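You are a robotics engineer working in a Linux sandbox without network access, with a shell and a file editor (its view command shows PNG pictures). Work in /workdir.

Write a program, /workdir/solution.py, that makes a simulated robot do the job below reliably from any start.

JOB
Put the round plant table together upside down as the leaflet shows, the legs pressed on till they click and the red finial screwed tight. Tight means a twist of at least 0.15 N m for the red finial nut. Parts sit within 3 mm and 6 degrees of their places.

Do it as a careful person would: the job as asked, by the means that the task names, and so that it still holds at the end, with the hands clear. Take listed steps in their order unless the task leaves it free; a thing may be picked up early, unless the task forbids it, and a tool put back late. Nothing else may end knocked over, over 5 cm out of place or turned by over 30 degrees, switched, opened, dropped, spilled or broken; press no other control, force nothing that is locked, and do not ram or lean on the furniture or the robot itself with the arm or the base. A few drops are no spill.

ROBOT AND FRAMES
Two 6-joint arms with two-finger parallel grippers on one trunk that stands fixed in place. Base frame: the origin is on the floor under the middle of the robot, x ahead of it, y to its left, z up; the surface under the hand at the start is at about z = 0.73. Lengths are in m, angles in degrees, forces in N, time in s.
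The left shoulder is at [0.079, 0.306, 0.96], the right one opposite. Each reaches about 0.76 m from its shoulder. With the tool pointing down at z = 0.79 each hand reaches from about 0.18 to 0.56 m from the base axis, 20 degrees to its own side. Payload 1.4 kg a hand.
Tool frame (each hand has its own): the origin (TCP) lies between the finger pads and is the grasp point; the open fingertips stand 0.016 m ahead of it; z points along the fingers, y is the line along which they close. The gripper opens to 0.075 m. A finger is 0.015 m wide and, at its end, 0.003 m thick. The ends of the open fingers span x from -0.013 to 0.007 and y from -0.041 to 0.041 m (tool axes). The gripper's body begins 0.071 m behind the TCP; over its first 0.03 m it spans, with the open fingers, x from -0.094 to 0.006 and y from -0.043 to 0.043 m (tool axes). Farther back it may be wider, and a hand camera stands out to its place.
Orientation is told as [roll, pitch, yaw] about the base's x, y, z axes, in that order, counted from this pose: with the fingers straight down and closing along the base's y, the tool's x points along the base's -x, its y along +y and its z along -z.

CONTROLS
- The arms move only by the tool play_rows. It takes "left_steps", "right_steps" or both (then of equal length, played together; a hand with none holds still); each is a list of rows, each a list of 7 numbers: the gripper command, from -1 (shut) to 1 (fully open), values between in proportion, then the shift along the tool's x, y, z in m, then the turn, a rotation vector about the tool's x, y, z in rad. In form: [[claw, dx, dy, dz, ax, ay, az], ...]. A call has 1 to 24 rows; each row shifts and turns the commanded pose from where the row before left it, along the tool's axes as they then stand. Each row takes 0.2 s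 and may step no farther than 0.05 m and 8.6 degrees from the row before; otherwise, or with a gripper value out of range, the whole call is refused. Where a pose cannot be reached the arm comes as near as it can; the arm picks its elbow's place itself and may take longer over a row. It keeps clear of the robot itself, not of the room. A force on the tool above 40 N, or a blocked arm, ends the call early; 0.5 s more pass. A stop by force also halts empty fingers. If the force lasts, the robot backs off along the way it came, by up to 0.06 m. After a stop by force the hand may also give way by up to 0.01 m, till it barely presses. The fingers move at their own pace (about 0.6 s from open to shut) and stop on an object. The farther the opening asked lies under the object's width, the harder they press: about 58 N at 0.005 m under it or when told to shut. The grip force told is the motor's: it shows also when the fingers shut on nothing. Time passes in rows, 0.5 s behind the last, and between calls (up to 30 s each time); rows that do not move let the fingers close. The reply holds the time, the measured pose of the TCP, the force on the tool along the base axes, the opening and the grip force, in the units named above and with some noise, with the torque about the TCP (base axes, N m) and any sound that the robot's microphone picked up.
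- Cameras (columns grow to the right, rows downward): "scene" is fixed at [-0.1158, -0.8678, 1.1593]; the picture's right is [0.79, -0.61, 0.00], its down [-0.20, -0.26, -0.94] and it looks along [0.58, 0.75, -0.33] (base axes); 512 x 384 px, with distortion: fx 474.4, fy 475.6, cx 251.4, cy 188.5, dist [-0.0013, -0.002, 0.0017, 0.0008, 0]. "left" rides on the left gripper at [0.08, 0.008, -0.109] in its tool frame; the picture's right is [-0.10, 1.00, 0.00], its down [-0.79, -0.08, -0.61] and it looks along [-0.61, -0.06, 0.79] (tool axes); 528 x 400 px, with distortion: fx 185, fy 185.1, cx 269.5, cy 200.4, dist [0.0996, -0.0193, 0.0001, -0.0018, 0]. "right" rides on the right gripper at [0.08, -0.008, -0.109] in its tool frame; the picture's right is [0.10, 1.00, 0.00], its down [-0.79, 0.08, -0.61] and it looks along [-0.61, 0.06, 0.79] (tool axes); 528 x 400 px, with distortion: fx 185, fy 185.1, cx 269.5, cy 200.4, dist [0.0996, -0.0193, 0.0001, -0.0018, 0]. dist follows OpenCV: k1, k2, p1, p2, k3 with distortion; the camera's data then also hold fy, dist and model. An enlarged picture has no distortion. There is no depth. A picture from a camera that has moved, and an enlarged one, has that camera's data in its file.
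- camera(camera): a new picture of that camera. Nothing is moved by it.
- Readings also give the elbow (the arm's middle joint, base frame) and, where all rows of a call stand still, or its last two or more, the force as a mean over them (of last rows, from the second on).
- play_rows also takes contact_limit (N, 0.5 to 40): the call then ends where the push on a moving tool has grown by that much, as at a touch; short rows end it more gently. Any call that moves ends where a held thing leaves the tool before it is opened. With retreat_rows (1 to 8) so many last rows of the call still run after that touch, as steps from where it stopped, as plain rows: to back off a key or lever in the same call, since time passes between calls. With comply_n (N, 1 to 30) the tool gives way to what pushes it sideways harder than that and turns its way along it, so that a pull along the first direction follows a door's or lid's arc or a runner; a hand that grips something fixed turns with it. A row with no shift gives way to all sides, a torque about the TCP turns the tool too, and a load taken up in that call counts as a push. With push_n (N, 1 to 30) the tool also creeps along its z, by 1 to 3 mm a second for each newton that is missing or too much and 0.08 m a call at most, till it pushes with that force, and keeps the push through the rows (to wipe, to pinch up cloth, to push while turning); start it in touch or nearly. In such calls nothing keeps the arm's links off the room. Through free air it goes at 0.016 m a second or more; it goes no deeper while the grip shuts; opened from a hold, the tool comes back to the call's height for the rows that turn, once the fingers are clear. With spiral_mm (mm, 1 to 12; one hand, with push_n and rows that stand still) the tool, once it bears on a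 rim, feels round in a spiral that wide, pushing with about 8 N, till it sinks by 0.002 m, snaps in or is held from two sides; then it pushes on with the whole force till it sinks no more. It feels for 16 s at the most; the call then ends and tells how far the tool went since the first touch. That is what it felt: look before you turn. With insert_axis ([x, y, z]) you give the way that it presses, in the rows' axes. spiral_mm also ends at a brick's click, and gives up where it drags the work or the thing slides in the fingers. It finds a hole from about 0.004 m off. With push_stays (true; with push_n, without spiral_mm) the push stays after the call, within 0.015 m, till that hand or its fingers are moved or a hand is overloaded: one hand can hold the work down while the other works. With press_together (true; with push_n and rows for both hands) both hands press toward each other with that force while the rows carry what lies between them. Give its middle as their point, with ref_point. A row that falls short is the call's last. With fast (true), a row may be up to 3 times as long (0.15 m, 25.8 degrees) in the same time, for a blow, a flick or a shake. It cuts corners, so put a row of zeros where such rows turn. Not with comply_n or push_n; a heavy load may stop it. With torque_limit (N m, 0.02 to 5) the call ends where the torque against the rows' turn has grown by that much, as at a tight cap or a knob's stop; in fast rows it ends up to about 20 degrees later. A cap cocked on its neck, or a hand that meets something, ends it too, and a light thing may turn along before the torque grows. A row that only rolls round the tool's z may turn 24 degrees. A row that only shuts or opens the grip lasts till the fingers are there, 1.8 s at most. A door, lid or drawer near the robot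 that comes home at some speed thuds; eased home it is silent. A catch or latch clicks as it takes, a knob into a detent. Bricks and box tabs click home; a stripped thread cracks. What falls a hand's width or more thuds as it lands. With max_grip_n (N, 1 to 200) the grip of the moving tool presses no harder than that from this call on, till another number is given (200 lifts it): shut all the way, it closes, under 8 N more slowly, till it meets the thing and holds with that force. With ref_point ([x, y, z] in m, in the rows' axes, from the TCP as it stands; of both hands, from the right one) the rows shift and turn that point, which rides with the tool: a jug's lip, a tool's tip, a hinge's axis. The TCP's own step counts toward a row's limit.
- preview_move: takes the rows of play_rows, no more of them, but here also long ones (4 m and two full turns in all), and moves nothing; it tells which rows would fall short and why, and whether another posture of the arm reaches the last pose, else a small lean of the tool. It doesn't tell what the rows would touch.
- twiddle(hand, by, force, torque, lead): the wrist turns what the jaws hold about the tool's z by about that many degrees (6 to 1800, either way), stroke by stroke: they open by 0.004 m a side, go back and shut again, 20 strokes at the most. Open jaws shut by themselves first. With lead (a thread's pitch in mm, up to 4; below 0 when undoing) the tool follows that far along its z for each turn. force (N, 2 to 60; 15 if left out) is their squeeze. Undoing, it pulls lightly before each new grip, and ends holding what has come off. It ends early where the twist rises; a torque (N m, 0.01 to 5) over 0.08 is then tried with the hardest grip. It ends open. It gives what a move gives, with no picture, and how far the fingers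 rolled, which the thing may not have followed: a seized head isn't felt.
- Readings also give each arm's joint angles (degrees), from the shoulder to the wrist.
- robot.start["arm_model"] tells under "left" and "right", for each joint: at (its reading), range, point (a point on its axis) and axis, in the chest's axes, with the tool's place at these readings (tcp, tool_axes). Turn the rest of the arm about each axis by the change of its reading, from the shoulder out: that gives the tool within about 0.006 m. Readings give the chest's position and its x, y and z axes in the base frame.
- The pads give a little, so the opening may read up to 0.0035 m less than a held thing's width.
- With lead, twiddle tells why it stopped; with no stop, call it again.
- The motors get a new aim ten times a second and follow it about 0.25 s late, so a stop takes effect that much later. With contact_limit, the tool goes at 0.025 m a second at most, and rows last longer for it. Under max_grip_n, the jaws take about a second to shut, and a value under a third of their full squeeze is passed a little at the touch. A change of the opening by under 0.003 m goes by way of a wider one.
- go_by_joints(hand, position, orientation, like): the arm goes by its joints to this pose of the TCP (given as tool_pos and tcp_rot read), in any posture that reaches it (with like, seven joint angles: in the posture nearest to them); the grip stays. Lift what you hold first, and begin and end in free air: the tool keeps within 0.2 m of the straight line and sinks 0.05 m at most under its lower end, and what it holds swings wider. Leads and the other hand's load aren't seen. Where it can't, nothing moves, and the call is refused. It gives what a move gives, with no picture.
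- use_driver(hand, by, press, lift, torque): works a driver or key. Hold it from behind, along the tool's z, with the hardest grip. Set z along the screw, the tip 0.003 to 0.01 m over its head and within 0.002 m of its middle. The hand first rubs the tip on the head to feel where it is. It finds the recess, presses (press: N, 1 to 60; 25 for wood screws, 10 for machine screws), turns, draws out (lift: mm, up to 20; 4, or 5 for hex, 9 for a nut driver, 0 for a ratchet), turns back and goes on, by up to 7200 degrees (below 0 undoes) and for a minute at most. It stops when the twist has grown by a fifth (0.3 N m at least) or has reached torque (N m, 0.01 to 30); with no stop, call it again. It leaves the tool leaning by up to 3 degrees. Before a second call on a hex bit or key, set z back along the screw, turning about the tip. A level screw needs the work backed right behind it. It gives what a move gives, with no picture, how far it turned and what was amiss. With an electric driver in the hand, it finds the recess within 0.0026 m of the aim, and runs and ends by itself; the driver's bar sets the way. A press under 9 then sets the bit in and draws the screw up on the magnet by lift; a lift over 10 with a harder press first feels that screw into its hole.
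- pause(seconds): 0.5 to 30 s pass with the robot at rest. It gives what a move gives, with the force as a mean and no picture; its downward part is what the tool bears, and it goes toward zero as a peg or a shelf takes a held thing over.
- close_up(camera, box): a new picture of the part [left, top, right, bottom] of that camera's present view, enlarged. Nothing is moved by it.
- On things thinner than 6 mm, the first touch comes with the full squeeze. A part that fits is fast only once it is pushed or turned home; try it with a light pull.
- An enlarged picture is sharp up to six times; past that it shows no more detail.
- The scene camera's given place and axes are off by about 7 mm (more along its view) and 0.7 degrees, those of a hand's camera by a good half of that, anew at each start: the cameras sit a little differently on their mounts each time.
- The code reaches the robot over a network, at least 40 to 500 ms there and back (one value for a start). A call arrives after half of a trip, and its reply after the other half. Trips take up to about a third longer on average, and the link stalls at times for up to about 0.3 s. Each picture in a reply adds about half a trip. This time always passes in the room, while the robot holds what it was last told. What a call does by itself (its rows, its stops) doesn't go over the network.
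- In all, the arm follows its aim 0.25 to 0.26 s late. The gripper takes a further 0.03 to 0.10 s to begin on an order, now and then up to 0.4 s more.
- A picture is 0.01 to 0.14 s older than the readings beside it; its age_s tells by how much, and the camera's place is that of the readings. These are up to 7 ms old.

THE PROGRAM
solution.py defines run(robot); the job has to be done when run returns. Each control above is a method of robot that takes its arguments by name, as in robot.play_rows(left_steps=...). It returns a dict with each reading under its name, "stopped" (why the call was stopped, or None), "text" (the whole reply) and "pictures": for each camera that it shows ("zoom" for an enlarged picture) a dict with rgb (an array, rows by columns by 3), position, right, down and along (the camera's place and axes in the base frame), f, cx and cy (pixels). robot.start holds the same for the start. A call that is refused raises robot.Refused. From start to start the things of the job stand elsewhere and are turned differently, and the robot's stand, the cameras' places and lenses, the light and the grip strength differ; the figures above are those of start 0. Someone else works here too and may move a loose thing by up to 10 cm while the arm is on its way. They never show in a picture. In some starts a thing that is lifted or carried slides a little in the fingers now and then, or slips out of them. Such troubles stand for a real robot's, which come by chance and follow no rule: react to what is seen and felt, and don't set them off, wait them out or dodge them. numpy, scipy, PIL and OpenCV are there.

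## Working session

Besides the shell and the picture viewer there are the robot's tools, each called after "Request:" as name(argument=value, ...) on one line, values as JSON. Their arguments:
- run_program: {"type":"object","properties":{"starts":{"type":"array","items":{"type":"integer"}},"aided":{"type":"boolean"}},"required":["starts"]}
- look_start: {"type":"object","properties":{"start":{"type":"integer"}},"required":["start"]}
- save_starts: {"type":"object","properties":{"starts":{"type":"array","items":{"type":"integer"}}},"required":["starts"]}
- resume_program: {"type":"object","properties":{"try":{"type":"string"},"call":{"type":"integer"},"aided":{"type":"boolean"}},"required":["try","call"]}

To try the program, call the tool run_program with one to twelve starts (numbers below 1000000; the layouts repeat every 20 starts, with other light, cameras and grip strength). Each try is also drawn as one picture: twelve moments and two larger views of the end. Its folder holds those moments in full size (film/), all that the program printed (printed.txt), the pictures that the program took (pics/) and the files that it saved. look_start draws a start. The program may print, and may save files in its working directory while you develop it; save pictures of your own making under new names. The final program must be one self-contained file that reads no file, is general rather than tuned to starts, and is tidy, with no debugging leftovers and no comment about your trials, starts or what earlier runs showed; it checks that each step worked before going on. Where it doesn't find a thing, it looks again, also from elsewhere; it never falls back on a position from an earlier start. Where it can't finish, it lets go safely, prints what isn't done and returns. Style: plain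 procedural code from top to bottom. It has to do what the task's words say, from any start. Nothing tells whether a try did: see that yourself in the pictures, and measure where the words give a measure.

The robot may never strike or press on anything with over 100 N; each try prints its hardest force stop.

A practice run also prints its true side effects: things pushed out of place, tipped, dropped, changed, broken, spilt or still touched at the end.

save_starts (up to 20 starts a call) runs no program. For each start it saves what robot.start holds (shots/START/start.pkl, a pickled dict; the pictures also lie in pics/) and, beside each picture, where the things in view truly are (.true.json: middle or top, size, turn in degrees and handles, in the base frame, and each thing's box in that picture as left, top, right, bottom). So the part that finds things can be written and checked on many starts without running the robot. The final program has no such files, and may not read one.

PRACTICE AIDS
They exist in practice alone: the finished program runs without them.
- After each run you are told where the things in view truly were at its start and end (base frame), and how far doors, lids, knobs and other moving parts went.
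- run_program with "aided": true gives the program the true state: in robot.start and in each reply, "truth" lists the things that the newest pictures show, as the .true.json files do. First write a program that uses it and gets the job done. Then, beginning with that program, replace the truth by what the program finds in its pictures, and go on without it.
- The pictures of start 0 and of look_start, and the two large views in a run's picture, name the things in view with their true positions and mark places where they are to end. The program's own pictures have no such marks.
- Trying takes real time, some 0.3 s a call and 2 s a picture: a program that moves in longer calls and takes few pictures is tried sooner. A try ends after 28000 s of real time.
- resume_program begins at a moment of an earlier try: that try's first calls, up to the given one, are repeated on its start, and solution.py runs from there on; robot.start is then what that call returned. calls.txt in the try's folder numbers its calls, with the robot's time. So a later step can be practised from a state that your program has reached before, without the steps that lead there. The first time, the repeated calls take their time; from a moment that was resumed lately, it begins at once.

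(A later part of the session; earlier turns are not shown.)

View /workdir/runs/046_start305/film.png

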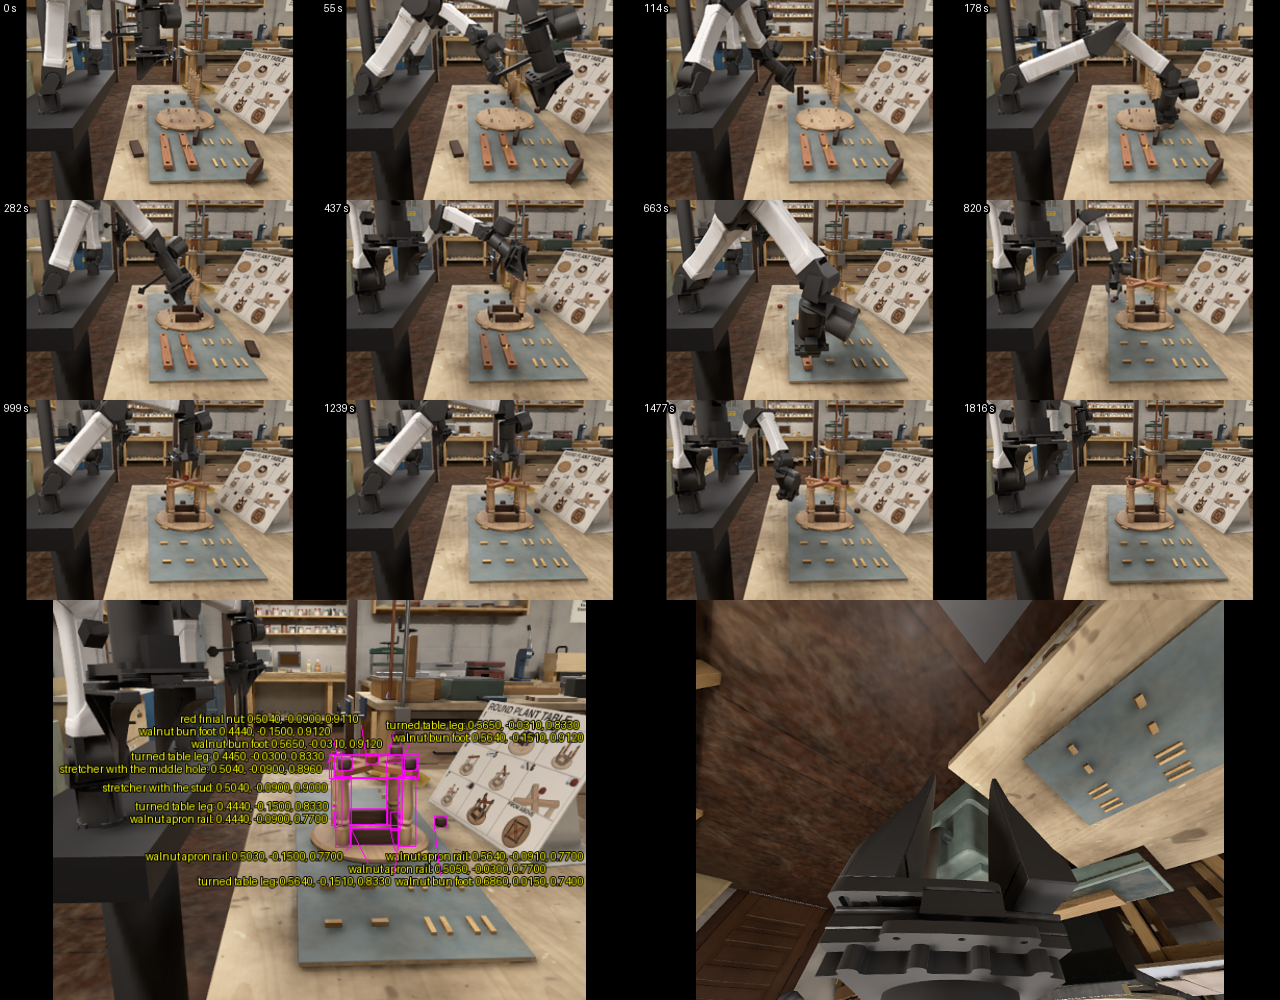

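View /workdir/runs/046_start307/film.png

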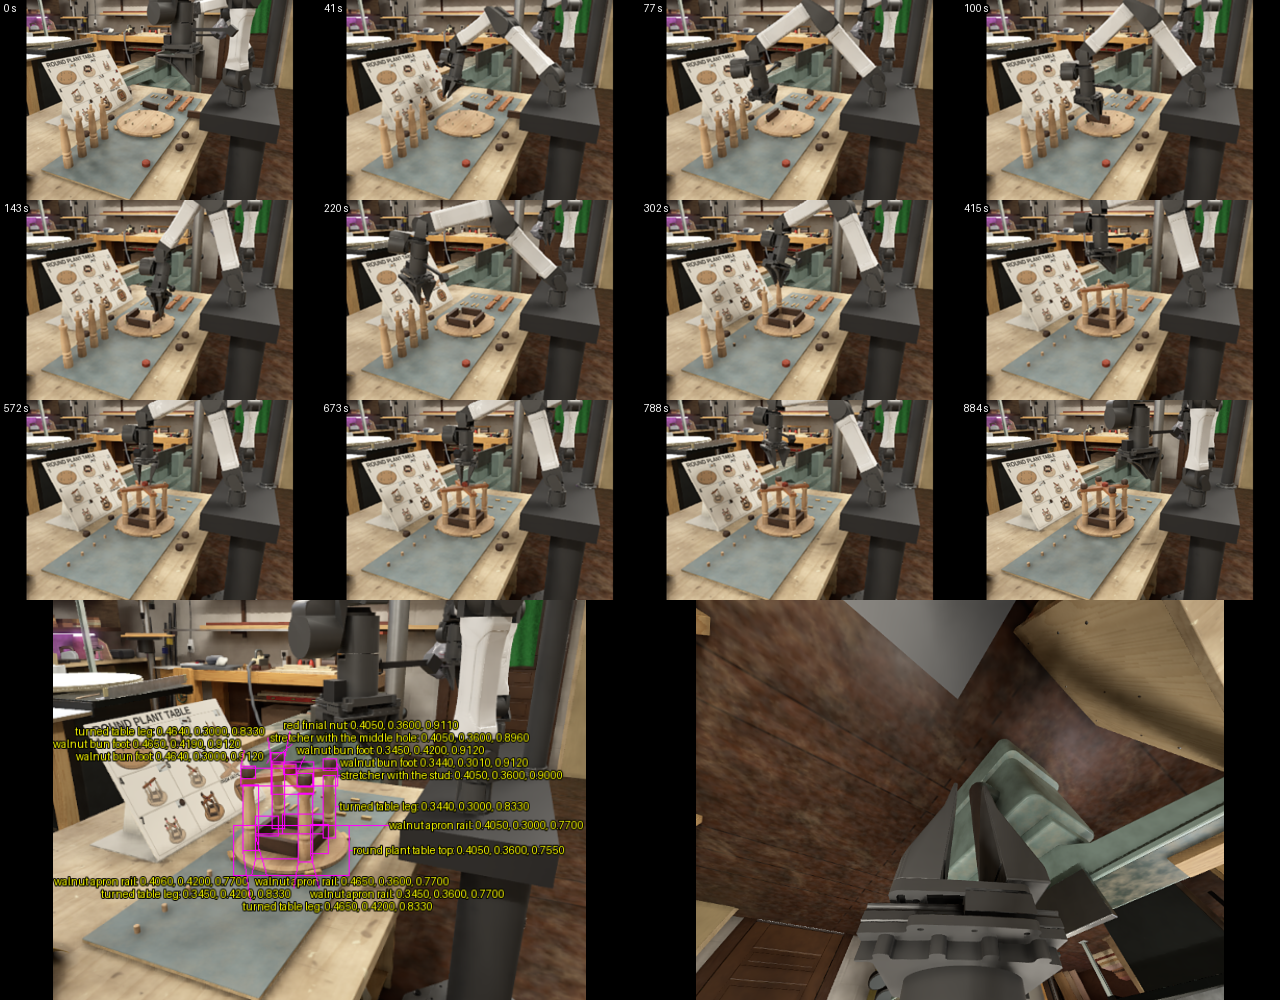

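Request:
run_program(starts=[310,311,312,313,314,315,316,317,318,319])

```text
start 310: the program ran to its end; ended at 891 s after 568 calls; force stops 0; side effects: none; picture: runs/047_start310/film.png
truly, at the start (base frame, m): walnut apron rail middle [0.424, -0.305, 0.754], turned -80.0 degrees; walnut bun foot middle [0.297, 0.187, 0.749], turned 85.0 degrees; walnut apron rail middle [0.567, -0.505, 0.751], turned -28.0 degrees; walnut bun foot middle [0.578, 0.242, 0.74], turned -5.0 degrees; walnut apron rail middle [0.227, -0.332, 0.75], turned -38.0 degrees; walnut bun foot middle [0.579, 0.111, 0.74], turned -61.0 degrees; walnut apron rail middle [0.603, -0.375, 0.745], turned 84.0 degrees; walnut bun foot middle [0.353, 0.283, 0.749], turned -129.0 degrees; stretcher with the stud middle [0.37, -0.355, 0.756], turned -90.0 degrees; stretcher with the middle hole middle [0.305, -0.355, 0.753], turned -90.0 degrees; turned table leg middle [0.49, 0.265, 0.817], turned -90.0 degrees; turned table leg middle [0.49, 0.203, 0.817], turned -90.0 degrees; turned table leg middle [0.49, 0.141, 0.817], turned -90.0 degrees; turned table leg middle [0.49, 0.079, 0.817], turned -90.0 degrees; red finial nut middle [0.226, 0.0, 0.739], turned -175.0 degrees; round plant table top middle [0.405, -0.09, 0.755], turned -90.0 degrees
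truly, at the end (base frame, m): walnut apron rail middle [0.405, -0.03, 0.77], turned 180.0 degrees; walnut bun foot middle [0.464, -0.15, 0.912], turned 84.0 degrees; walnut apron rail middle [0.405, -0.15, 0.77], turned 0.0 degrees; walnut bun foot middle [0.465, -0.03, 0.912], turned -66.0 degrees; walnut apron rail middle [0.464, -0.09, 0.77], turned -90.0 degrees; walnut bun foot middle [0.344, -0.03, 0.912], turned -61.0 degrees; walnut apron rail middle [0.345, -0.09, 0.77], turned 89.0 degrees; walnut bun foot middle [0.345, -0.149, 0.912], turned -99.0 degrees; stretcher with the stud middle [0.404, -0.09, 0.9], turned 45.0 degrees; stretcher with the middle hole middle [0.404, -0.09, 0.896], turned -45.0 degrees; turned table leg middle [0.465, -0.15, 0.833], turned -74.0 degrees; turned table leg middle [0.345, -0.15, 0.833], turned 120.0 degrees; turned table leg middle [0.465, -0.03, 0.833], turned -89.0 degrees; turned table leg middle [0.345, -0.03, 0.833], turned -90.0 degrees; red finial nut middle [0.404, -0.09, 0.911], turned 52.0 degrees; yellow cloth middle [0.56, 0.429, 0.746], its own corners [[0.547, 0.525, 0.731], [0.475, 0.428, 0.731], [0.547, 0.339, 0.738], [0.656, 0.505, 0.732]], 30% lying open
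The table is put together.

start 311: the program ran to its end; ended at 876 s after 561 calls; force stops 0; side effects: none; picture: runs/047_start311/film.png
truly, at the start (base frame, m): walnut apron rail middle [0.211, -0.339, 0.745], turned -98.0 degrees; walnut bun foot middle [0.394, 0.224, 0.749], turned -53.0 degrees; walnut apron rail middle [0.485, -0.448, 0.754], turned 87.0 degrees; walnut bun foot middle [0.475, 0.336, 0.74], turned 177.0 degrees; walnut apron rail middle [0.552, -0.328, 0.754], turned 175.0 degrees; walnut bun foot middle [0.58, 0.007, 0.74], turned -62.0 degrees; walnut apron rail middle [0.573, -0.466, 0.751], turned 175.0 degrees; walnut bun foot middle [0.276, 0.247, 0.749], turned -47.0 degrees; stretcher with the stud middle [0.37, -0.355, 0.756], turned -90.0 degrees; stretcher with the middle hole middle [0.305, -0.355, 0.753], turned -90.0 degrees; turned table leg middle [0.49, 0.265, 0.817], turned -90.0 degrees; turned table leg middle [0.49, 0.203, 0.817], turned -90.0 degrees; turned table leg middle [0.49, 0.141, 0.817], turned -90.0 degrees; turned table leg middle [0.49, 0.079, 0.817], turned -90.0 degrees; red finial nut middle [0.584, -0.04, 0.739], turned 179.0 degrees; round plant table top middle [0.405, -0.09, 0.755], turned -90.0 degrees
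truly, at the end (base frame, m): walnut apron rail middle [0.465, -0.09, 0.77], turned -90.0 degrees; walnut bun foot middle [0.345, -0.149, 0.912], turned -38.0 degrees; walnut apron rail middle [0.405, -0.03, 0.77], turned 180.0 degrees; walnut bun foot middle [0.465, -0.03, 0.912], turned 179.0 degrees; walnut apron rail middle [0.405, -0.15, 0.77], turned -180.0 degrees; walnut bun foot middle [0.345, -0.03, 0.912], turned -92.0 degrees; walnut apron rail middle [0.345, -0.09, 0.77], turned -90.0 degrees; walnut bun foot middle [0.465, -0.15, 0.912], turned -150.0 degrees; stretcher with the stud middle [0.405, -0.09, 0.9], turned 45.0 degrees; stretcher with the middle hole middle [0.405, -0.09, 0.896], turned -45.0 degrees; turned table leg middle [0.465, -0.15, 0.833], turned -91.0 degrees; turned table leg middle [0.345, -0.15, 0.833], turned -75.0 degrees; turned table leg middle [0.465, -0.03, 0.833], turned -90.0 degrees; turned table leg middle [0.345, -0.03, 0.833], turned -90.0 degrees; red finial nut middle [0.405, -0.09, 0.911], turned -171.0 degrees
The table is put together.

start 312: the program ran to its end; ended at 1233 s after 711 calls; force stops 0; side effects: none; picture: runs/047_start312/film.png
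truly, at the start (base frame, m): walnut apron rail middle [0.49, -0.32, 0.754], turned -114.0 degrees; walnut bun foot middle [0.42, 0.227, 0.749], turned 143.0 degrees; walnut apron rail middle [0.337, -0.359, 0.745], turned -85.0 degrees; walnut bun foot middle [0.43, 0.324, 0.743], turned -70.0 degrees; walnut apron rail middle [0.721, -0.381, 0.745], turned -144.0 degrees; walnut bun foot middle [0.489, 0.244, 0.749], turned -140.0 degrees; walnut apron rail middle [0.525, -0.465, 0.754], turned 0.0 degrees; walnut bun foot middle [0.673, 0.178, 0.74], turned -165.0 degrees; stretcher with the stud middle [0.384, -0.244, 0.748], turned 177.0 degrees; stretcher with the middle hole middle [0.397, -0.381, 0.753], turned 85.0 degrees; turned table leg middle [0.59, 0.265, 0.817], turned -90.0 degrees; turned table leg middle [0.59, 0.203, 0.817], turned -90.0 degrees; turned table leg middle [0.59, 0.141, 0.817], turned -90.0 degrees; turned table leg middle [0.59, 0.079, 0.817], turned -90.0 degrees; red finial nut middle [0.486, 0.365, 0.739], turned -147.0 degrees; round plant table top middle [0.505, -0.09, 0.755], turned -90.0 degrees
truly, at the end (base frame, m): walnut apron rail middle [0.504, -0.031, 0.77], turned 180.0 degrees; walnut bun foot middle [0.564, -0.031, 0.912], turned 98.0 degrees; walnut apron rail middle [0.564, -0.091, 0.77], turned 90.0 degrees; walnut bun foot middle [0.564, -0.151, 0.912], turned 151.0 degrees; walnut apron rail middle [0.444, -0.091, 0.77], turned -90.0 degrees; walnut bun foot middle [0.444, -0.15, 0.912], turned -95.0 degrees; walnut apron rail middle [0.504, -0.151, 0.77], turned 0.0 degrees; walnut bun foot middle [0.444, -0.03, 0.912], turned 148.0 degrees; stretcher with the stud middle [0.504, -0.091, 0.9],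 turned -135.0 degrees; stretcher with the middle hole middle [0.504, -0.091, 0.896], turned -45.0 degrees; turned table leg middle [0.563, -0.151, 0.833], turned -90.0 degrees; turned table leg middle [0.564, -0.031, 0.833], turned 61.0 degrees; turned table leg middle [0.443, -0.15, 0.833], turned -91.0 degrees; turned table leg middle [0.444, -0.03, 0.833], turned -90.0 degrees; red finial nut middle [0.504, -0.091, 0.911], turned -156.0 degrees
Setback: the leg is not seen where it was
Setback: the fingers missed the foot
The table is put together.

start 313: the program ran to its end; ended at 870 s after 571 calls; force stops 0; side effects: none; picture: runs/047_start313/film.png
truly, at the start (base frame, m): walnut apron rail middle [0.58, -0.214, 0.745], turned 81.0 degrees; walnut bun foot middle [0.548, 0.161, 0.749], turned -36.0 degrees; walnut apron rail middle [0.588, -0.427, 0.75], turned -19.0 degrees; walnut bun foot middle [0.572, 0.106, 0.74], turned 104.0 degrees; walnut apron rail middle [0.45, -0.295, 0.754], turned -90.0 degrees; walnut bun foot middle [0.275, 0.131, 0.749], turned 93.0 degrees; walnut apron rail middle [0.214, -0.343, 0.75], turned 27.0 degrees; walnut bun foot middle [0.412, -0.247, 0.749], turned -180.0 degrees; stretcher with the stud middle [0.39, -0.377, 0.753], turned -77.0 degrees; stretcher with the middle hole middle [0.315, -0.341, 0.753], turned -95.0 degrees; turned table leg middle [0.49, 0.265, 0.817], turned -90.0 degrees; turned table leg middle [0.49, 0.203, 0.817], turned -90.0 degrees; turned table leg middle [0.49, 0.141, 0.817], turned -90.0 degrees; turned table leg middle [0.49, 0.079, 0.817], turned -90.0 degrees; yellow cloth middle [0.56, 0.429, 0.746], its own corners [[0.547, 0.525, 0.731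], [0.475, 0.428, 0.731], [0.547, 0.339, 0.738], [0.656, 0.505, 0.732]], 30% lying open; round plant table top middle [0.405, -0.09, 0.755], turned -90.0 degrees
truly, at the end (base frame, m): walnut apron rail middle [0.405, -0.149, 0.77], turned -180.0 degrees; walnut bun foot middle [0.345, -0.149, 0.912], turned -37.0 degrees; walnut apron rail middle [0.345, -0.089, 0.77], turned 90.0 degrees; walnut bun foot middle [0.345, -0.028, 0.912], turned 103.0 degrees; walnut apron rail middle [0.405, -0.029, 0.77], turned 180.0 degrees; walnut bun foot middle [0.465, -0.149, 0.912], turned 93.0 degrees; walnut apron rail middle [0.464, -0.089, 0.77], turned 90.0 degrees; walnut bun foot middle [0.465, -0.029, 0.912], turned -150.0 degrees; stretcher with the stud middle [0.405, -0.089, 0.9], turned 45.0 degrees; stretcher with the middle hole middle [0.405, -0.089, 0.896], turned 135.0 degrees; turned table leg middle [0.464, -0.149, 0.833], turned -75.0 degrees; turned table leg middle [0.344, -0.149, 0.833], turned -75.0 degrees; turned table leg middle [0.465, -0.029, 0.833], turned 180.0 degrees; turned table leg middle [0.345, -0.029, 0.833], turned -90.0 degrees; red finial nut middle [0.405, -0.089, 0.911], turned -130.0 degrees
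The table is put together.

start 314: the program ran to its end; ended at 1075 s after 668 calls; force stops 0; side effects: none; picture: runs/047_start314/film.png
truly, at the start (base frame, m): walnut apron rail middle [0.588, -0.108, 0.736], turned -83.0 degrees; walnut bun foot middle [0.293, 0.091, 0.749], turned 0.0 degrees; walnut apron rail middle [0.249, -0.341, 0.753], turned 128.0 degrees; walnut bun foot middle [0.481, 0.376, 0.74], turned 171.0 degrees; walnut apron rail middle [0.583, 0.021, 0.736], turned 77.0 degrees; walnut bun foot middle [0.353, 0.198, 0.749], turned -91.0 degrees; walnut apron rail middle [0.579, -0.495, 0.736], turned -98.0 degrees; walnut bun foot middle [0.377, 0.095, 0.749], turned -117.0 degrees; stretcher with the stud middle [0.348, -0.337, 0.753], turned 91.0 degrees; stretcher with the middle hole middle [0.22, -0.101, 0.736], turned 79.0 degrees; turned table leg middle [0.49, 0.265, 0.817], turned -90.0 degrees; turned table leg middle [0.49, 0.203, 0.817], turned -90.0 degrees; turned table leg middle [0.49, 0.141, 0.817], turned -90.0 degrees; turned table leg middle [0.49, 0.079, 0.817], turned -90.0 degrees; red finial nut middle [0.279, 0.282, 0.748], turned -139.0 degrees; round plant table top middle [0.405, -0.09, 0.755], turned -90.0 degrees
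truly, at the end (base frame, m): walnut apron rail middle [0.404, -0.149, 0.77], turned 0.0 degrees; walnut bun foot middle [0.344, -0.149, 0.912], turned 0.0 degrees; walnut apron rail middle [0.465, -0.09, 0.77], turned -90.0 degrees; walnut bun foot middle [0.344, -0.03, 0.912], turned 171.0 degrees; walnut apron rail middle [0.344, -0.09, 0.77], turned -90.0 degrees; walnut bun foot middle [0.464, -0.149, 0.912], turned 148.0 degrees; walnut apron rail middle [0.405, -0.029, 0.77], turned 0.0 degrees; walnut bun foot middle [0.464, -0.03, 0.912], turned -117.0 degrees; stretcher with the stud middle [0.404, -0.089, 0.9], turned -135.0 degrees; stretcher with the middle hole middle [0.405, -0.09, 0.896], turned 135.0 degrees; turned table leg middle [0.464, -0.149, 0.833], turned 32.0 degrees; turned table leg middle [0.344, -0.149, 0.833], turned -90.0 degrees; turned table leg middle [0.464, -0.029, 0.833], turned -60.0 degrees; turned table leg middle [0.344, -0.029, 0.833], turned -90.0 degrees; red finial nut middle [0.404, -0.089, 0.911], turned -113.0 degrees
Setback: no clear way for the left arm
Setback: no clear way for the left arm
Setback: the rail is not seen where it was
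Setback: the rail is not seen where it was
The table is put together.

start 315: the program ran to its end; ended at 1114 s after 614 calls; force stops 0; side effects: none; picture: runs/047_start315/film.png
truly, at the start (base frame, m): walnut apron rail middle [0.551, -0.262, 0.754], turned 85.0 degrees; walnut bun foot middle [0.422, 0.337, 0.74], turned -131.0 degrees; walnut apron rail middle [0.576, -0.38, 0.751], turned -169.0 degrees; walnut bun foot middle [0.606, 0.18, 0.74], turned -134.0 degrees; walnut apron rail middle [0.267, -0.344, 0.754], turned -81.0 degrees; walnut bun foot middle [0.352, 0.339, 0.74], turned 25.0 degrees; walnut apron rail middle [0.59, -0.477, 0.736], turned 91.0 degrees; walnut bun foot middle [0.279, 0.205, 0.749], turned -103.0 degrees; stretcher with the stud middle [0.386, -0.359, 0.754], turned -103.0 degrees; stretcher with the middle hole middle [0.305, -0.355, 0.753], turned -90.0 degrees; turned table leg middle [0.49, 0.265, 0.817], turned -90.0 degrees; turned table leg middle [0.49, 0.203, 0.817], turned -90.0 degrees; turned table leg middle [0.49, 0.141, 0.817], turned -90.0 degrees; turned table leg middle [0.49, 0.079, 0.817], turned -90.0 degrees; red finial nut middle [0.567, 0.232, 0.743], turned -18.0 degrees; round plant table top middle [0.405, -0.09, 0.755], turned -90.0 degrees
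truly, at the end (base frame, m): walnut apron rail middle [0.405, -0.031, 0.77], turned 0.0 degrees; walnut bun foot middle [0.465, -0.031, 0.912], turned -130.0 degrees; walnut apron rail middle [0.405, -0.151, 0.77], turned 180.0 degrees; walnut bun foot middle [0.345, -0.03, 0.912], turned -133.0 degrees; walnut apron rail middle [0.465, -0.091, 0.77], turned -91.0 degrees; walnut bun foot middle [0.345, -0.151, 0.912], turned -125.0 degrees; walnut apron rail middle [0.345, -0.091, 0.77], turned -90.0 degrees; walnut bun foot middle [0.465, -0.151, 0.912], turned 152.0 degrees; stretcher with the stud middle [0.405, -0.091, 0.9], turned -135.0 degrees; stretcher with the middle hole middle [0.405, -0.091, 0.896], turned 135.0 degrees; turned table leg middle [0.465, -0.151, 0.833], turned -90.0 degrees; turned table leg middle [0.345, -0.151, 0.833], turned -90.0 degrees; turned table leg middle [0.465, -0.031, 0.833], turned -91.0 degrees; turned table leg middle [0.345, -0.031, 0.833], turned -89.0 degrees; red finial nut middle [0.405, -0.091, 0.911], turned -31.0 degrees
Setback: out of the left arm's reach
The table is put together.

start 316: the program ran to its end; ended at 922 s after 562 calls; force stops 0; side effects: none; picture: runs/047_start316/film.png
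truly, at the start (base frame, m): walnut apron rail middle [0.472, -0.372, 0.754], turned 178.0 degrees; walnut bun foot middle [0.312, 0.261, 0.749], turned 60.0 degrees; walnut apron rail middle [0.584, -0.48, 0.745], turned 85.0 degrees; walnut bun foot middle [0.443, 0.255, 0.749], turned 100.0 degrees; walnut apron rail middle [0.479, -0.276, 0.754], turned 94.0 degrees; walnut bun foot middle [0.304, 0.128, 0.749], turned 7.0 degrees; walnut apron rail middle [0.578, -0.378, 0.75], turned -132.0 degrees; walnut bun foot middle [0.263, 0.074, 0.749], turned 133.0 degrees; stretcher with the stud middle [0.376, -0.41, 0.756], turned -101.0 degrees; stretcher with the middle hole middle [0.305, -0.355, 0.753], turned -90.0 degrees; turned table leg middle [0.49, 0.265, 0.817], turned -90.0 degrees; turned table leg middle [0.49, 0.203, 0.817], turned -90.0 degrees; turned table leg middle [0.49, 0.141, 0.817], turned -90.0 degrees; turned table leg middle [0.49, 0.079, 0.817], turned -90.0 degrees; red finial nut middle [0.202, -0.235, 0.739], turned -85.0 degrees; round plant table top middle [0.405, -0.09, 0.755], turned -90.0 degrees
truly, at the end (base frame, m): walnut apron rail middle [0.464, -0.09, 0.77], turned -90.0 degrees; walnut bun foot middle [0.464, -0.15, 0.912], turned -75.0 degrees; walnut apron rail middle [0.345, -0.09, 0.77], turned 89.0 degrees; walnut bun foot middle [0.345, -0.029, 0.912], turned 116.0 degrees; walnut apron rail middle [0.405, -0.029, 0.77], turned 0.0 degrees; walnut bun foot middle [0.344, -0.15, 0.912], turned -143.0 degrees; walnut apron rail middle [0.405, -0.15, 0.77], turned 180.0 degrees; walnut bun foot middle [0.464, -0.03, 0.912], turned -16.0 degrees; stretcher with the stud middle [0.405, -0.09, 0.9], turned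 -135.0 degrees; stretcher with the middle hole middle [0.405, -0.09, 0.896], turned -45.0 degrees; turned table leg middle [0.464, -0.15, 0.833], turned -60.0 degrees; turned table leg middle [0.345, -0.149, 0.833], turned -119.0 degrees; turned table leg middle [0.465, -0.03, 0.833], turned -75.0 degrees; turned table leg middle [0.345, -0.029, 0.833], turned -91.0 degrees; red finial nut middle [0.405, -0.09, 0.911], turned 169.0 degrees
Setback: the upper slipped out of the fingers
The table is put together.

start 317: the program ran to its end; ended at 894 s after 590 calls; force stops 0; side effects: none; picture: runs/047_start317/film.png
truly, at the start (base frame, m): walnut apron rail middle [0.566, 0.109, 0.745], turned -28.0 degrees; walnut bun foot middle [0.353, 0.586, 0.749], turned -18.0 degrees; walnut apron rail middle [0.282, 0.175, 0.754], turned 84.0 degrees; walnut bun foot middle [0.229, 0.483, 0.74], turned -92.0 degrees; walnut apron rail middle [0.226, 0.247, 0.754], turned -83.0 degrees; walnut bun foot middle [0.3, 0.631, 0.749], turned -125.0 degrees; walnut apron rail middle [0.453, 0.24, 0.754], turned 166.0 degrees; walnut bun foot middle [0.243, 0.365, 0.749], turned -133.0 degrees; stretcher with the stud middle [0.325, 0.184, 0.756], turned 78.0 degrees; stretcher with the middle hole middle [0.253, 0.172, 0.753], turned -102.0 degrees; turned table leg middle [0.563, 0.739, 0.817], turned -102.0 degrees; turned table leg middle [0.55, 0.679, 0.817], turned -102.0 degrees; turned table leg middle [0.537, 0.618, 0.817], turned -102.0 degrees; turned table leg middle [0.524, 0.557, 0.817], turned -102.0 degrees; red finial nut middle [0.631, 0.76, 0.748], turned -174.0 degrees; round plant table top middle [0.406, 0.41, 0.755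], turned -102.0 degrees
truly, at the end (base frame, m): walnut apron rail middle [0.347, 0.423, 0.77], turned 78.0 degrees; walnut bun foot middle [0.334, 0.364, 0.912], turned -30.0 degrees; walnut apron rail middle [0.418, 0.469, 0.77], turned -13.0 degrees; walnut bun foot middle [0.451, 0.339, 0.912], turned -104.0 degrees; walnut apron rail middle [0.464, 0.398, 0.77], turned 78.0 degrees; walnut bun foot middle [0.36, 0.482, 0.912], turned -4.0 degrees; walnut apron rail middle [0.393, 0.352, 0.77], turned 168.0 degrees; walnut bun foot middle [0.477, 0.456, 0.912], turned -161.0 degrees; stretcher with the stud middle [0.405, 0.411, 0.9], turned 32.0 degrees; stretcher with the middle hole middle [0.405, 0.41, 0.896], turned -58.0 degrees; turned table leg middle [0.359, 0.482, 0.833], turned -101.0 degrees; turned table leg middle [0.451, 0.339, 0.833], turned -102.0 degrees; turned table leg middle [0.334, 0.364, 0.833], turned -78.0 degrees; turned table leg middle [0.477, 0.456, 0.833], turned -102.0 degrees; red finial nut middle [0.405, 0.411, 0.911], turned -135.0 degrees; round plant table top middle [0.405, 0.41, 0.755], turned -102.0 degrees
Setback: no grip leads the leg to its place
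The table is put together.

start 318: the program ran to its end; ended at 887 s after 557 calls; force stops 0; side effects: none; picture: runs/047_start318/film.png
truly, at the start (base frame, m): walnut apron rail middle [0.574, -0.234, 0.75], turned 121.0 degrees; walnut bun foot middle [0.315, 0.303, 0.749], turned -40.0 degrees; walnut apron rail middle [0.42, -0.463, 0.754], turned 90.0 degrees; walnut bun foot middle [0.58, 0.099, 0.74], turned -23.0 degrees; walnut apron rail middle [0.431, -0.346, 0.754], turned 110.0 degrees; walnut bun foot middle [0.332, 0.232, 0.749], turned -105.0 degrees; walnut apron rail middle [0.487, -0.364, 0.754], turned 83.0 degrees; walnut bun foot middle [0.582, -0.069, 0.74], turned 32.0 degrees; stretcher with the stud middle [0.548, -0.436, 0.748], turned -77.0 degrees; stretcher with the middle hole middle [0.305, -0.355, 0.753], turned -90.0 degrees; turned table leg middle [0.49, 0.265, 0.817], turned -90.0 degrees; turned table leg middle [0.49, 0.203, 0.817], turned -90.0 degrees; turned table leg middle [0.49, 0.141, 0.817], turned -90.0 degrees; turned table leg middle [0.49, 0.079, 0.817], turned -90.0 degrees; red finial nut middle [0.443, 0.089, 0.748], turned -161.0 degrees; round plant table top middle [0.405, -0.09, 0.755], turned -90.0 degrees
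truly, at the end (base frame, m): walnut apron rail middle [0.344, -0.09, 0.77], turned 90.0 degrees; walnut bun foot middle [0.464, -0.149, 0.912], turned -26.0 degrees; walnut apron rail middle [0.403, -0.03, 0.77], turned 180.0 degrees; walnut bun foot middle [0.464, -0.029, 0.912], turned -66.0 degrees; walnut apron rail middle [0.463, -0.09, 0.77], turned -90.0 degrees; walnut bun foot middle [0.344, -0.15, 0.912], turned -104.0 degrees; walnut apron rail middle [0.404, -0.15, 0.77], turned 0.0 degrees; walnut bun foot middle [0.344, -0.029, 0.912], turned 31.0 degrees; stretcher with the stud middle [0.404, -0.09, 0.9], turned 45.0 degrees; stretcher with the middle hole middle [0.404, -0.089, 0.896], turned -45.0 degrees; turned table leg middle [0.464, -0.15, 0.833], turned -59.0 degrees; turned table leg middle [0.344, -0.15, 0.833], turned -89.0 degrees; turned table leg middle [0.464, -0.03, 0.833], turned -90.0 degrees; turned table leg middle [0.344, -0.03, 0.833], turned -90.0 degrees; red finial nut middle [0.404, -0.09, 0.911], turned -62.0 degrees
Setback: the fingers do not get down to the nut
The table is put together.

start 319: the program ran to its end; ended at 954 s after 573 calls; force stops 0; side effects: none; picture: runs/047_start319/film.png
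truly, at the start (base frame, m): walnut apron rail middle [0.576, -0.34, 0.736], turned -88.0 degrees; walnut bun foot middle [0.337, 0.238, 0.749], turned -143.0 degrees; walnut apron rail middle [0.425, -0.402, 0.754], turned 56.0 degrees; walnut bun foot middle [0.569, 0.311, 0.74], turned 103.0 degrees; walnut apron rail middle [0.207, -0.317, 0.745], turned -131.0 degrees; walnut bun foot middle [0.434, 0.136, 0.749], turned -87.0 degrees; walnut apron rail middle [0.662, -0.393, 0.745], turned -179.0 degrees; walnut bun foot middle [0.36, 0.073, 0.749], turned 22.0 degrees; stretcher with the stud middle [0.45, -0.255, 0.748], turned -2.0 degrees; stretcher with the middle hole middle [0.305, -0.355, 0.753], turned -90.0 degrees; turned table leg middle [0.49, 0.265, 0.817], turned -90.0 degrees; turned table leg middle [0.49, 0.203, 0.817], turned -90.0 degrees; turned table leg middle [0.49, 0.141, 0.817], turned -90.0 degrees; turned table leg middle [0.49, 0.079, 0.817], turned -90.0 degrees; red finial nut middle [0.202, 0.069, 0.739], turned -68.0 degrees; round plant table top middle [0.405, -0.09, 0.755], turned -90.0 degrees
truly, at the end (base frame, m): walnut apron rail middle [0.407, -0.15, 0.77], turned 2.0 degrees; walnut bun foot middle [0.467, -0.149, 0.912], turned 83.0 degrees; walnut apron rail middle [0.403, -0.031, 0.77], turned 2.0 degrees; walnut bun foot middle [0.343, -0.032, 0.912], turned -1.0 degrees; walnut apron rail middle [0.465, -0.088, 0.77], turned -88.0 degrees; walnut bun foot middle [0.462, -0.029, 0.912], turned -86.0 degrees; walnut apron rail middle [0.345, -0.093, 0.77], turned -88.0 degrees; walnut bun foot middle [0.347, -0.152, 0.912], turned 68.0 degrees; stretcher with the stud middle [0.405, -0.091, 0.9], turned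 47.0 degrees; stretcher with the middle hole middle [0.405, -0.091, 0.896], turned -43.0 degrees; turned table leg middle [0.467, -0.148, 0.833], turned -118.0 degrees; turned table leg middle [0.347, -0.152, 0.833], turned 168.0 degrees; turned table leg middle [0.463, -0.028, 0.833], turned -58.0 degrees; turned table leg middle [0.343, -0.033, 0.833], turned -88.0 degrees; red finial nut middle [0.405, -0.091, 0.911], turned 48.0 degrees
The table is put together.
```

```bash
cd /workdir && grep -n "^def \|^class " src/i_work.py && grep -n "GRIP_RANGE\|scant" src/*.py
```

```text
9:def park(world, arm):
16:def held_part(arm):
20:def measure_grip(world, arm, view, shift, tilt):
51:def reachable(arm, T, way):
59:def back_off(world, arm, way):
63:def let_go(world, arm, opening):
71:def release_hands(world):
78:def approach(world, arm, part, step):
105:def take(world, arm, part, step):
137:def set_down(world, arm, T, opening):
151:def put_away(world, arm):
165:def empty_hands(world):
171:def get_hold_of(world, part, goal):
192:def rake_in(world, stretcher, part):
228:def tool_over(world, arm, place, offset):
233:def offsets_from(world, part, place):
238:def heights_over(world, arm, place):
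244:def sight(world, arm, place):
253:def stirring(count, force):
258:def press(world, arm, place, heights, forces, first=()):
266:def start_on(world, arm, place, aside):
287:def press_home(world, arm, place, height):
305:def seat(world, arm, place, aside):
321:def mount(world, arm, place):
339:def withdraw(world, arm, place, opening):
347:def displaced(world, view, part):
359:def view_in_place(world, parts, arm=None):
371:def inspect(world, parts, arm=None):
400:def stroke_for(world, arm, T, grip):
411:def arc(arm, T, first, last):
417:def wind(world, arm, T, first, last, push, **options):
426:def twist_felt(arm, T):
430:def start_nut(world, arm, place, aside):
448:def grip_nut(world, arm, T):
456:def go_to_nut(world, T):
475:def feels_tight(rises):
480:def screw_down(world, arm, nut, start, span):
514:def tighten(world, nut):
530:def install(world, part):
554:def still_to_do(world):
562:def choose_part(world, kind):
579:def out_of_reach(world):
584:def advance(world, kind):
600:def assemble(world):
615:def clear_hands(world):
src/g_plan.py:9:GRIP_RANGE = 0.69
src/i_work.py:111:    scant = purchase(part, tool[None], np.array([step['width']]))[0] < 45
src/i_work.py:112:    deep = tool @ pose(1.5 * MM * Z * (scant and room_in_joints(posture_for(arm, tool @ pose(2 * MM * Z))) > 0))
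src/i_work.py:115:    if miss > (2.2 if scant else 3) and hand_pose(arm)[2, 3] > deep[2, 3] - 2 * MM:
src/i_work.py:134:    note('grip purchase', purchase(dict(part, T=arm['grip']), np.eye(4)[None], np.array([step['width']]))[0], scant)  # DEV
src/i_work.py:203:    down = unit(-0.16 * Z - unit(stroke) * (length(inward) - GRIP_RANGE))
src/i_work.py:581:            if part['kind'] in SMALL and length(way_to_arm(world, part)) > GRIP_RANGE]
```

```bash
cd /workdir && sed -n 1,232p src/i_work.py
```

```text
# --------------------------------------------------------------------------------------------- taking and leaving parts

# How far a held part commonly shifts and turns in the fingers, along the tool's axes.
CREEP = np.array([1, 0.4, 1]) * MM, np.array([0.7, 2, 0.7]) * DEG


def park(world, arm):
    """Takes an arm out of the way, to its own side."""
    goal = np.array([55 * arm['side'], 0, 10, 80, 0, 0]) * DEG
    if length(goal - arm['angles']) > 5 * DEG:
        travel(world, arm, goal)


def held_part(arm):
    return dict(arm['held'], T=hand_pose(arm) @ arm['grip'])


def measure_grip(world, arm, view, shift, tilt):
    """Measures how the held part sits between the fingers.

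    Since it was last known it has likely moved by no more than shift and tilt; a farther slide needs plainer evidence.
    """
    hand, part = hand_pose(arm), held_part(arm)
    small, axes = part['kind'] in SMALL, np.kron(np.eye(2), hand[:3, :3])
    pivot = pose(middle_of(part) if small else apply(hand, PINCH), hand[:3, :3])
    bare, fits = dict(view, hands=hand_bodies(hand, arm['opening'])), []
    # How large a small part looks tells too little of how far off it is.
    ray = unit(pivot[:3, 3] - view['T'][:3, 3])
    rolled = [(3, way * lean) for lean in range(50, 180, 25) for way in (-1, 1) if small]
    for widening, lean in [(1, 0), (3, 0), (3, -12), (3, 12), (4, -25), (4, 25)] + rolled:
        information = axes @ spread(shift * [widening, 1, widening], tilt * widening) @ axes.T
        information[:3, :3] += small * np.outer(ray, ray) / (0.18 * max(shift) * widening) ** 2
        steps = search_steps(resolution(view, pivot[:3, 3]) * widening * (max(shift) + max(tilt) * 0.04) / MM)
        guess = dict(part, T=pivot @ pose(rotation=turn(lean * DEG * Y)) @ inverse(pivot) @ part['T'])
        fit = fit_pose([bare], [guess], scenery(world), pivot, information, steps[:1] + steps)
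        fit = judge(world, [bare], {**part, **fit, 'T': fit['T'] @ inverse(pivot) @ guess['T']}, scenery(world))
        slid, swung = length(twist_between(pivot, fit['T'] @ inverse(part['T']) @ pivot).reshape(2, 3))
        doubt = min(0.07, 6 * slid + 0.3 * swung) + (15 if small else 4) * slid + 0.04 * swung
        fits.append(dict(fit, merit=fit['merit'] - 0.15 * fit['holes'] - doubt))
        if max(fit['share'] - fit['spill'] for fit in fits) > (0.87 if len(fits) < 6 else 0.8) and len(fits) <= 6:
            break
    best = max(fits, key=lambda fit: fit['merit'])
    note('grip', twist_between(np.eye(4), inverse(pivot) @ best['T'] @ inverse(part['T']) @ pivot), best['share'], [f['merit'] for f in fits], best['count'], arm['opening'] / MM)  # DEV
    keep(world, 'grip', bare, part=part, best=best, hand=hand, opening=arm['opening'], shift=shift, tilt=tilt)  # DEV
    if best['share'] > 0.4:
        arm['grip'] = inverse(hand) @ best['T']


def reachable(arm, T, way):
    """A tool's pose, shifted by as much of this way as the arm can reach."""
    for share in (1, 0.85, 0.7, 0.55, 0.4, 0.2):
        if room_in_joints(posture_for(arm, shifted(T, share * way))) > 0:
            return shifted(T, share * way)
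    return T


def back_off(world, arm, way):
    glide(world, arm, reachable(arm, hand_pose(arm), way))


def let_go(world, arm, opening):
    """Eases the arm, opens the fingers and draws them back."""
    if arm['held']:
        arm['held']['T'], arm['held'] = held_part(arm)['T'], None
    ease(world, arm, opening)
    back_off(world, arm, -STAND_OFF * hand_pose(arm)[:3, 2])


def release_hands(world):
    """Opens fingers that a setback has left shut on something which they are not to carry."""
    for arm in world['arms'].values():
        if not arm['held'] and arm['claw'] == -1 and arm['opening'] > 4 * MM:
            let_go(world, arm, arm['opening'] + 0.014)


def approach(world, arm, part, step):
    """Brings the fingers just short of a loose part; tells the tool's pose, or None if it does not lie as planned."""
    before, kind = part['T'], part['kind']
    park(world, other_arm(world, arm))
    world['tried'].append(step['tool'])
    travel(world, arm, reaching(arm, step['tool'] @ pose(-STAND_OFF * Z)), step['opening'])
    observe(world, arm)
    if not examine(world, arm, part) or part['kind'] != kind:
        review(world, part)
        raise Setback('the %s is not seen where it was' % kind)
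    if kind in ROUND:
        part['T'] = pose(part['T'][:3, 3], swing(before[:3, 2], part['T'][:3, 2]) @ before[:3, :3])
    tool = part['T'] @ inverse(before) @ step['tool']
    # A part that seems to lie a little otherwise at every look is taken all the same.
    replans = part.pop('replans', 0)
    shift, swung = length(twist_between(step['tool'], tool).reshape(2, 3)) / (1 if replans < 2 else 2)
    if shift > 0.008 or swung > 6 * DEG or room_in_joints(posture_for(arm, tool)) < 0:
        world['tried'].pop()
        part['replans'] = replans + 1
        return None
    x, y, z = apply(inverse(tool), points_of(part)).T
    short = 0.02 - z[(np.abs(x + 0.005) < 0.012) & (np.abs(y) > 0.4 * step['width'])].min(initial=-0.002)
    glide(world, arm, tool @ pose(-(short + 0.002) * Z))
    home_in(world, arm, tool @ pose(-short * Z), [PINCH], (1.6, 6), 3, tool[:3, 2] / -tool[2, 2])
    return tool


def take(world, arm, part, step):
    """Picks a loose part up, unless a close look shows that it lies otherwise than the step was planned for."""
    tool = approach(world, arm, part, step)
    if tool is None:
        return
    # Where the pads have little purchase, the fingers go on till they rest on what is in their way.
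    scant = purchase(part, tool[None], np.array([step['width']]))[0] < 45
    deep = tool @ pose(1.5 * MM * Z * (scant and room_in_joints(posture_for(arm, tool @ pose(2 * MM * Z))) > 0))
    glide(world, arm, deep @ pose(-MM * Z), pace=0.005)
    miss = home_in(world, arm, deep, [PINCH], (2.5, 1.8), 3)
    if miss > (2.2 if scant else 3) and hand_pose(arm)[2, 3] > deep[2, 3] - 2 * MM:
        let_go(world, arm, step['opening'])
        raise Setback('the fingers do not get down to the %s' % part['kind'])
    # Fingertips that snap shut can flick a part away, so they meet it gently before they squeeze.
    set_fingers(world, arm, 0, squeeze=10)
    note('gently', arm['opening'] / MM, arm['squeeze'])  # DEV
    set_fingers(world, arm, 0)
    note('closed', arm['opening'] / MM, arm['squeeze'], twist_between(tool, hand_pose(arm)))  # DEV
    if not -5 * MM < arm['opening'] - step['width'] < 4 * MM + 0.02 * step['skew']:
        let_go(world, arm, max(step['opening'], arm['opening'] + 0.01))
        raise Setback('the fingers missed the %s' % part['kind'])
    offset = apply(inverse(hand_pose(arm)) @ tool, PINCH) - PINCH
    arm.update(held=part, grip=shifted(step['grip'], offset * [1, 0, 1]))
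    world['tried'] = []
    drop_views(world)
    back_off(world, arm, LIFT * Z)
    view = look(world, arm['name'], surroundings(held_part(arm), 0.012))
    measure_grip(world, arm, view, np.array([2, 0.7, 2]) * MM, np.array([2, 3, 2]) * DEG + 0.2 * step['skew'])
    part['ill held'] = purchase(dict(part, T=arm['grip']), np.eye(4)[None], np.array([step['width']]))[0] < 25
    note('grip purchase', purchase(dict(part, T=arm['grip']), np.eye(4)[None], np.array([step['width']]))[0], scant)  # DEV


def set_down(world, arm, T, opening):
    """Leaves the held part on the felt, at T."""
    travel(world, arm, reaching(arm, shifted(T, 0.03 * Z) @ inverse(arm['grip'])))
    observe(world, arm)
    measure_grip(world, arm, look(world, arm['name'], surroundings(held_part(arm), 0.012)), *CREEP)
    tool = T @ inverse(arm['grip'])
    tool[2, 3] += max(0, BENCH_Z + BOARD_HEIGHT - apply(tool, carried_points(arm))[:, 2].min())
    glide(world, arm, shifted(tool, 0.006 * Z))
    home_in(world, arm, shifted(tool, 0.003 * Z), [PINCH], (1.5, 2), 2)
    bear(world, arm, [reaching(arm, shifted(tool, height * MM * Z)) for height in (1, -1, -3)], 0, PINCH)
    let_go(world, arm, opening)
    drop_views(world)


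def put_away(world, arm):
    """Leaves the held part anywhere on the bare felt, as near to a resting pose as its grip allows."""
    opening, spots = arm['opening'] + 0.014, np.array(free_spots(world, arm['held'], 200)) @ inverse(arm['grip'])
    park(world, other_arm(world, arm))
    for tilt in sorted(np.arange(-90, 91, 10) * DEG, key=abs):
        tools = spots @ pose(rotation=turn(tilt * Y))
        tools[:, 2, 3] += BENCH_Z + BOARD_HEIGHT - spread_out(tools, carried_points(arm))[..., 2].min(1)
        tools = tools[np.isfinite(strain(arm, tools))]
        costs = strain(arm, tools) + crowding(arm, pose(2 * MM * Z) @ tools, opening, [], scenery(world))
        if np.isfinite(costs).any():
            return set_down(world, arm, tools[costs.argmin()] @ arm['grip'], opening)
    raise Setback('there is no room to put the %s down' % arm['held']['kind'])


def empty_hands(world):
    for arm in world['arms'].values():
        if arm['held']:
            put_away(world, arm)


def get_hold_of(world, part, goal):
    """Gets a loose part into a hand that can take it to the goal, with as many changes of grip as that takes.

    Tells the arm, the pose that the part will have there, and how far the fingers may open there.
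    """
    for _ in range(14):
        step = next_step(world, part, goal)
        if not step:
            empty_hands(world)
            review(world, part)
            raise Setback('no grip leads the %s to its place' % part['kind'])
        arm = step['arm']
        if not arm['held']:
            take(world, arm, part, step)
        elif step['T'] is not goal:
            set_down(world, arm, step['tool'] @ arm['grip'], step['opening'])
        else:
            return arm, step['tool'] @ arm['grip'], step['opening']
    raise Setback('the %s gets no nearer to its place' % part['kind'])


def rake_in(world, stretcher, part):
    """Draws a small part that lies too far off for the fingers nearer, with the end of a stretcher."""
    spot, inward = ground_under(world, middle_of(part)), way_to_arm(world, part)
    halo = spot + ring(np.array([[8], [16], [24]]) * MM, 4 * MM, np.arange(18) * 20 * DEG).reshape(-1, 1, 3)

    def worth(stroke):
        swept = distances(without(scenery(world), part, stretcher), halo + np.linspace(0.2, 1, 9)[:, None] * stroke)
        return stroke @ unit(inward) - 0.004 * np.sum(swept < 0)

    stroke = max((turn(angle * DEG * Z) @ unit(inward) * far for angle in range(-20, 21, 10)
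                  for far in (0.04, 0.065, 0.09)), key=worth)
    down = unit(-0.16 * Z - unit(stroke) * (length(inward) - GRIP_RANGE))
    across = unit(np.cross(Z, stroke))
    edge = pose(spot - 0.03 * unit(stroke) + 7 * MM * Z, np.column_stack([down, across, np.cross(down, across)]))
    arm, T, _ = get_hold_of(world, stretcher, edge @ pose((-99 * MM, 0, -12 * MM)))
    travel(world, arm, reaching(arm, shifted(T, LIFT * Z) @ inverse(arm['grip'])))
    measure_grip(world, arm, observe(world, arm), *CREEP)
    tool, tip = T @ inverse(arm['grip']), apply(arm['grip'] @ inverse(T), edge[:3, 3])
    for offset in [0.018 * Z, *np.outer((0, 0.15, 0.4, 0.7, 1.1), stroke)]:
        glide(world, arm, shifted(tool, offset), pace=0.005)
        home_in(world, arm, shifted(tool, offset), [tip], (5, 3), 3)
        note('rake', apply(hand_pose(arm), tip), middle_of(held_part(arm)), held_part(arm)['T'])  # DEV
    back_off(world, arm, LIFT * Z - 0.01 * unit(stroke))
    part['T'] = shifted(part['T'], stroke)
    drop_views(world)
    review(world, part)


# ---------------------------------------------------------------------------------------------- joining the parts

# How far each part slides on over its dowels, tenons or stud.
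ENTRY = dict(rail=10 * MM, leg=16 * MM, lower=21 * MM, upper=21 * MM, nut=1 * MM, foot=9 * MM)
MOUTHS = {kind: np.array([solid['middle'] for solid in SOLIDS[kind]
                          if solid['paint'] == PAINT['hole'] and solid['middle'][2] < MM]) for kind in KIT}


def tool_over(world, arm, place, offset):
    """The hand's pose that holds its part at this offset from a place on the table's top."""
    return shifted(world['top']['T'] @ place, offset) @ inverse(arm['grip'])
```

```bash
cd /workdir && sed -n 528,660p src/i_work.py; cat main.py | head -60
```

```text
# --------------------------------------------------------------------------------------------------- the whole job

def install(world, part):
    """Brings a loose part to its place and joins it to the table."""
    place = next_place(world, part)
    goal = world['top']['T'] @ place
    arm, T, opening = get_hold_of(world, part, goal)
    if part['kind'] == 'nut':
        T = stroke_for(world, arm, T, arm['grip'])[0]
    place = level_pose(place @ inverse(goal) @ T, place[2, 3])
    world['tried'].append(T @ inverse(arm['grip']))
    travel(world, arm, reaching(arm, tool_over(world, arm, place, LIFT * Z)))
    locate_top(world, observe(world, arm))
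    try:
        mount(world, arm, place)
    except Setback:
        withdraw(world, arm, place, opening)
        raise
    part.update(place=place, T=world['top']['T'] @ place)
    arm['held'], world['tried'] = None, []
    let_go(world, arm, opening)
    inspect(world, [part], arm)
    if not still_to_do(world):
        inspect(world, [foot for foot in world['parts'] if foot['kind'] == 'foot'])


def still_to_do(world):
    """The steps that are left, in the leaflet's order: kinds of parts to put on, and the tightening."""
    built = [part['kind'] for part in world['parts'] if 'place' in part]
    built += ['tightening' for part in world['parts'] if 'tight' in part]
    order = ('rail', 'leg', 'lower', 'upper', 'nut', 'tightening', 'foot')
    return [kind for kind in order for _ in range(KIT.get(kind, 1) - built.count(kind))]


def choose_part(world, kind):
    """The part to go on with: one in hand or in the way on the table's top, else the handiest and least tried."""
    def burden(part):
        on_top = length((middle_of(part) - world['top']['T'][:3, 3])[:2]) < 0.1
        return part.get('tries', 0) + length(way_to_arm(world, part)) - 3 * on_top

    for arm in world['arms'].values():
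        if arm['held']:
            return arm['held']
    if missing_kinds(world):
        search(world, [kind])
    parts = [part for part in loose_parts(world) if part['kind'] == kind]
    if not parts:
        raise Setback('no %s is to be seen' % kind)
    return min(parts, key=burden)


def out_of_reach(world):
    return [part for part in loose_parts(world)
            if part['kind'] in SMALL and length(way_to_arm(world, part)) > GRIP_RANGE]


def advance(world, kind):
    """One go at the next step. While there is a stretcher left to rake with, parts out of reach are seen to first."""
    if kind == 'tightening':
        note('===== tighten')  # DEV
        return tighten(world, next(part for part in world['parts'] if part['kind'] == 'nut'))
    part = choose_part(world, kind)
    note('=====', part['kind'], part['T'])  # DEV
    part['tries'] = part.get('tries', 0) + 1
    if part['kind'] in TWINS and part['tries'] <= 2:
        for other in out_of_reach(world):
            review(world, other)
        if out_of_reach(world):
            return rake_in(world, part, out_of_reach(world)[0])
    return install(world, part)


def assemble(world):
    """Works through the steps; after a setback it tries again, till too many have come without any headway."""
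    setbacks, fewest = 0, len(still_to_do(world))
    while still_to_do(world) and setbacks < 7:
        try:
            checkpoint(world)  # DEV
            release_hands(world)
            advance(world, still_to_do(world)[0])
        except (Setback, world['robot'].Refused, np.linalg.LinAlgError) as setback:
            print('Setback:', setback)
            note('SETBACK', setback)  # DEV
        left = len(still_to_do(world))
        setbacks, fewest = (setbacks + 1) * (left >= fewest), min(left, fewest)


def clear_hands(world):
    """Puts down what is still held and takes both arms away from the work; tells if that has worked."""
    for _ in range(4):
        with suppress(Setback, world['robot'].Refused):
            release_hands(world)
            empty_hands(world)
            for arm in sorted(world['arms'].values(), key=lambda arm: arm['side'] * -arm['angles'][0]):
                park(world, arm)
            return True
    return False


def job(robot):
    world = make_world(robot)
    try:
        get_bearings(world)
    except Setback as setback:
        print('Nothing is done:', setback)
        return
    reset_aims(world)
    search(world, KIT)
    assemble(world)
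    left = still_to_do(world) + ([] if clear_hands(world) else ['clearing the hands'])
    print('Not done: ' + ', '.join(left) if left else 'The table is put together.')

def run(robot):
    dev_run(job, robot)
```

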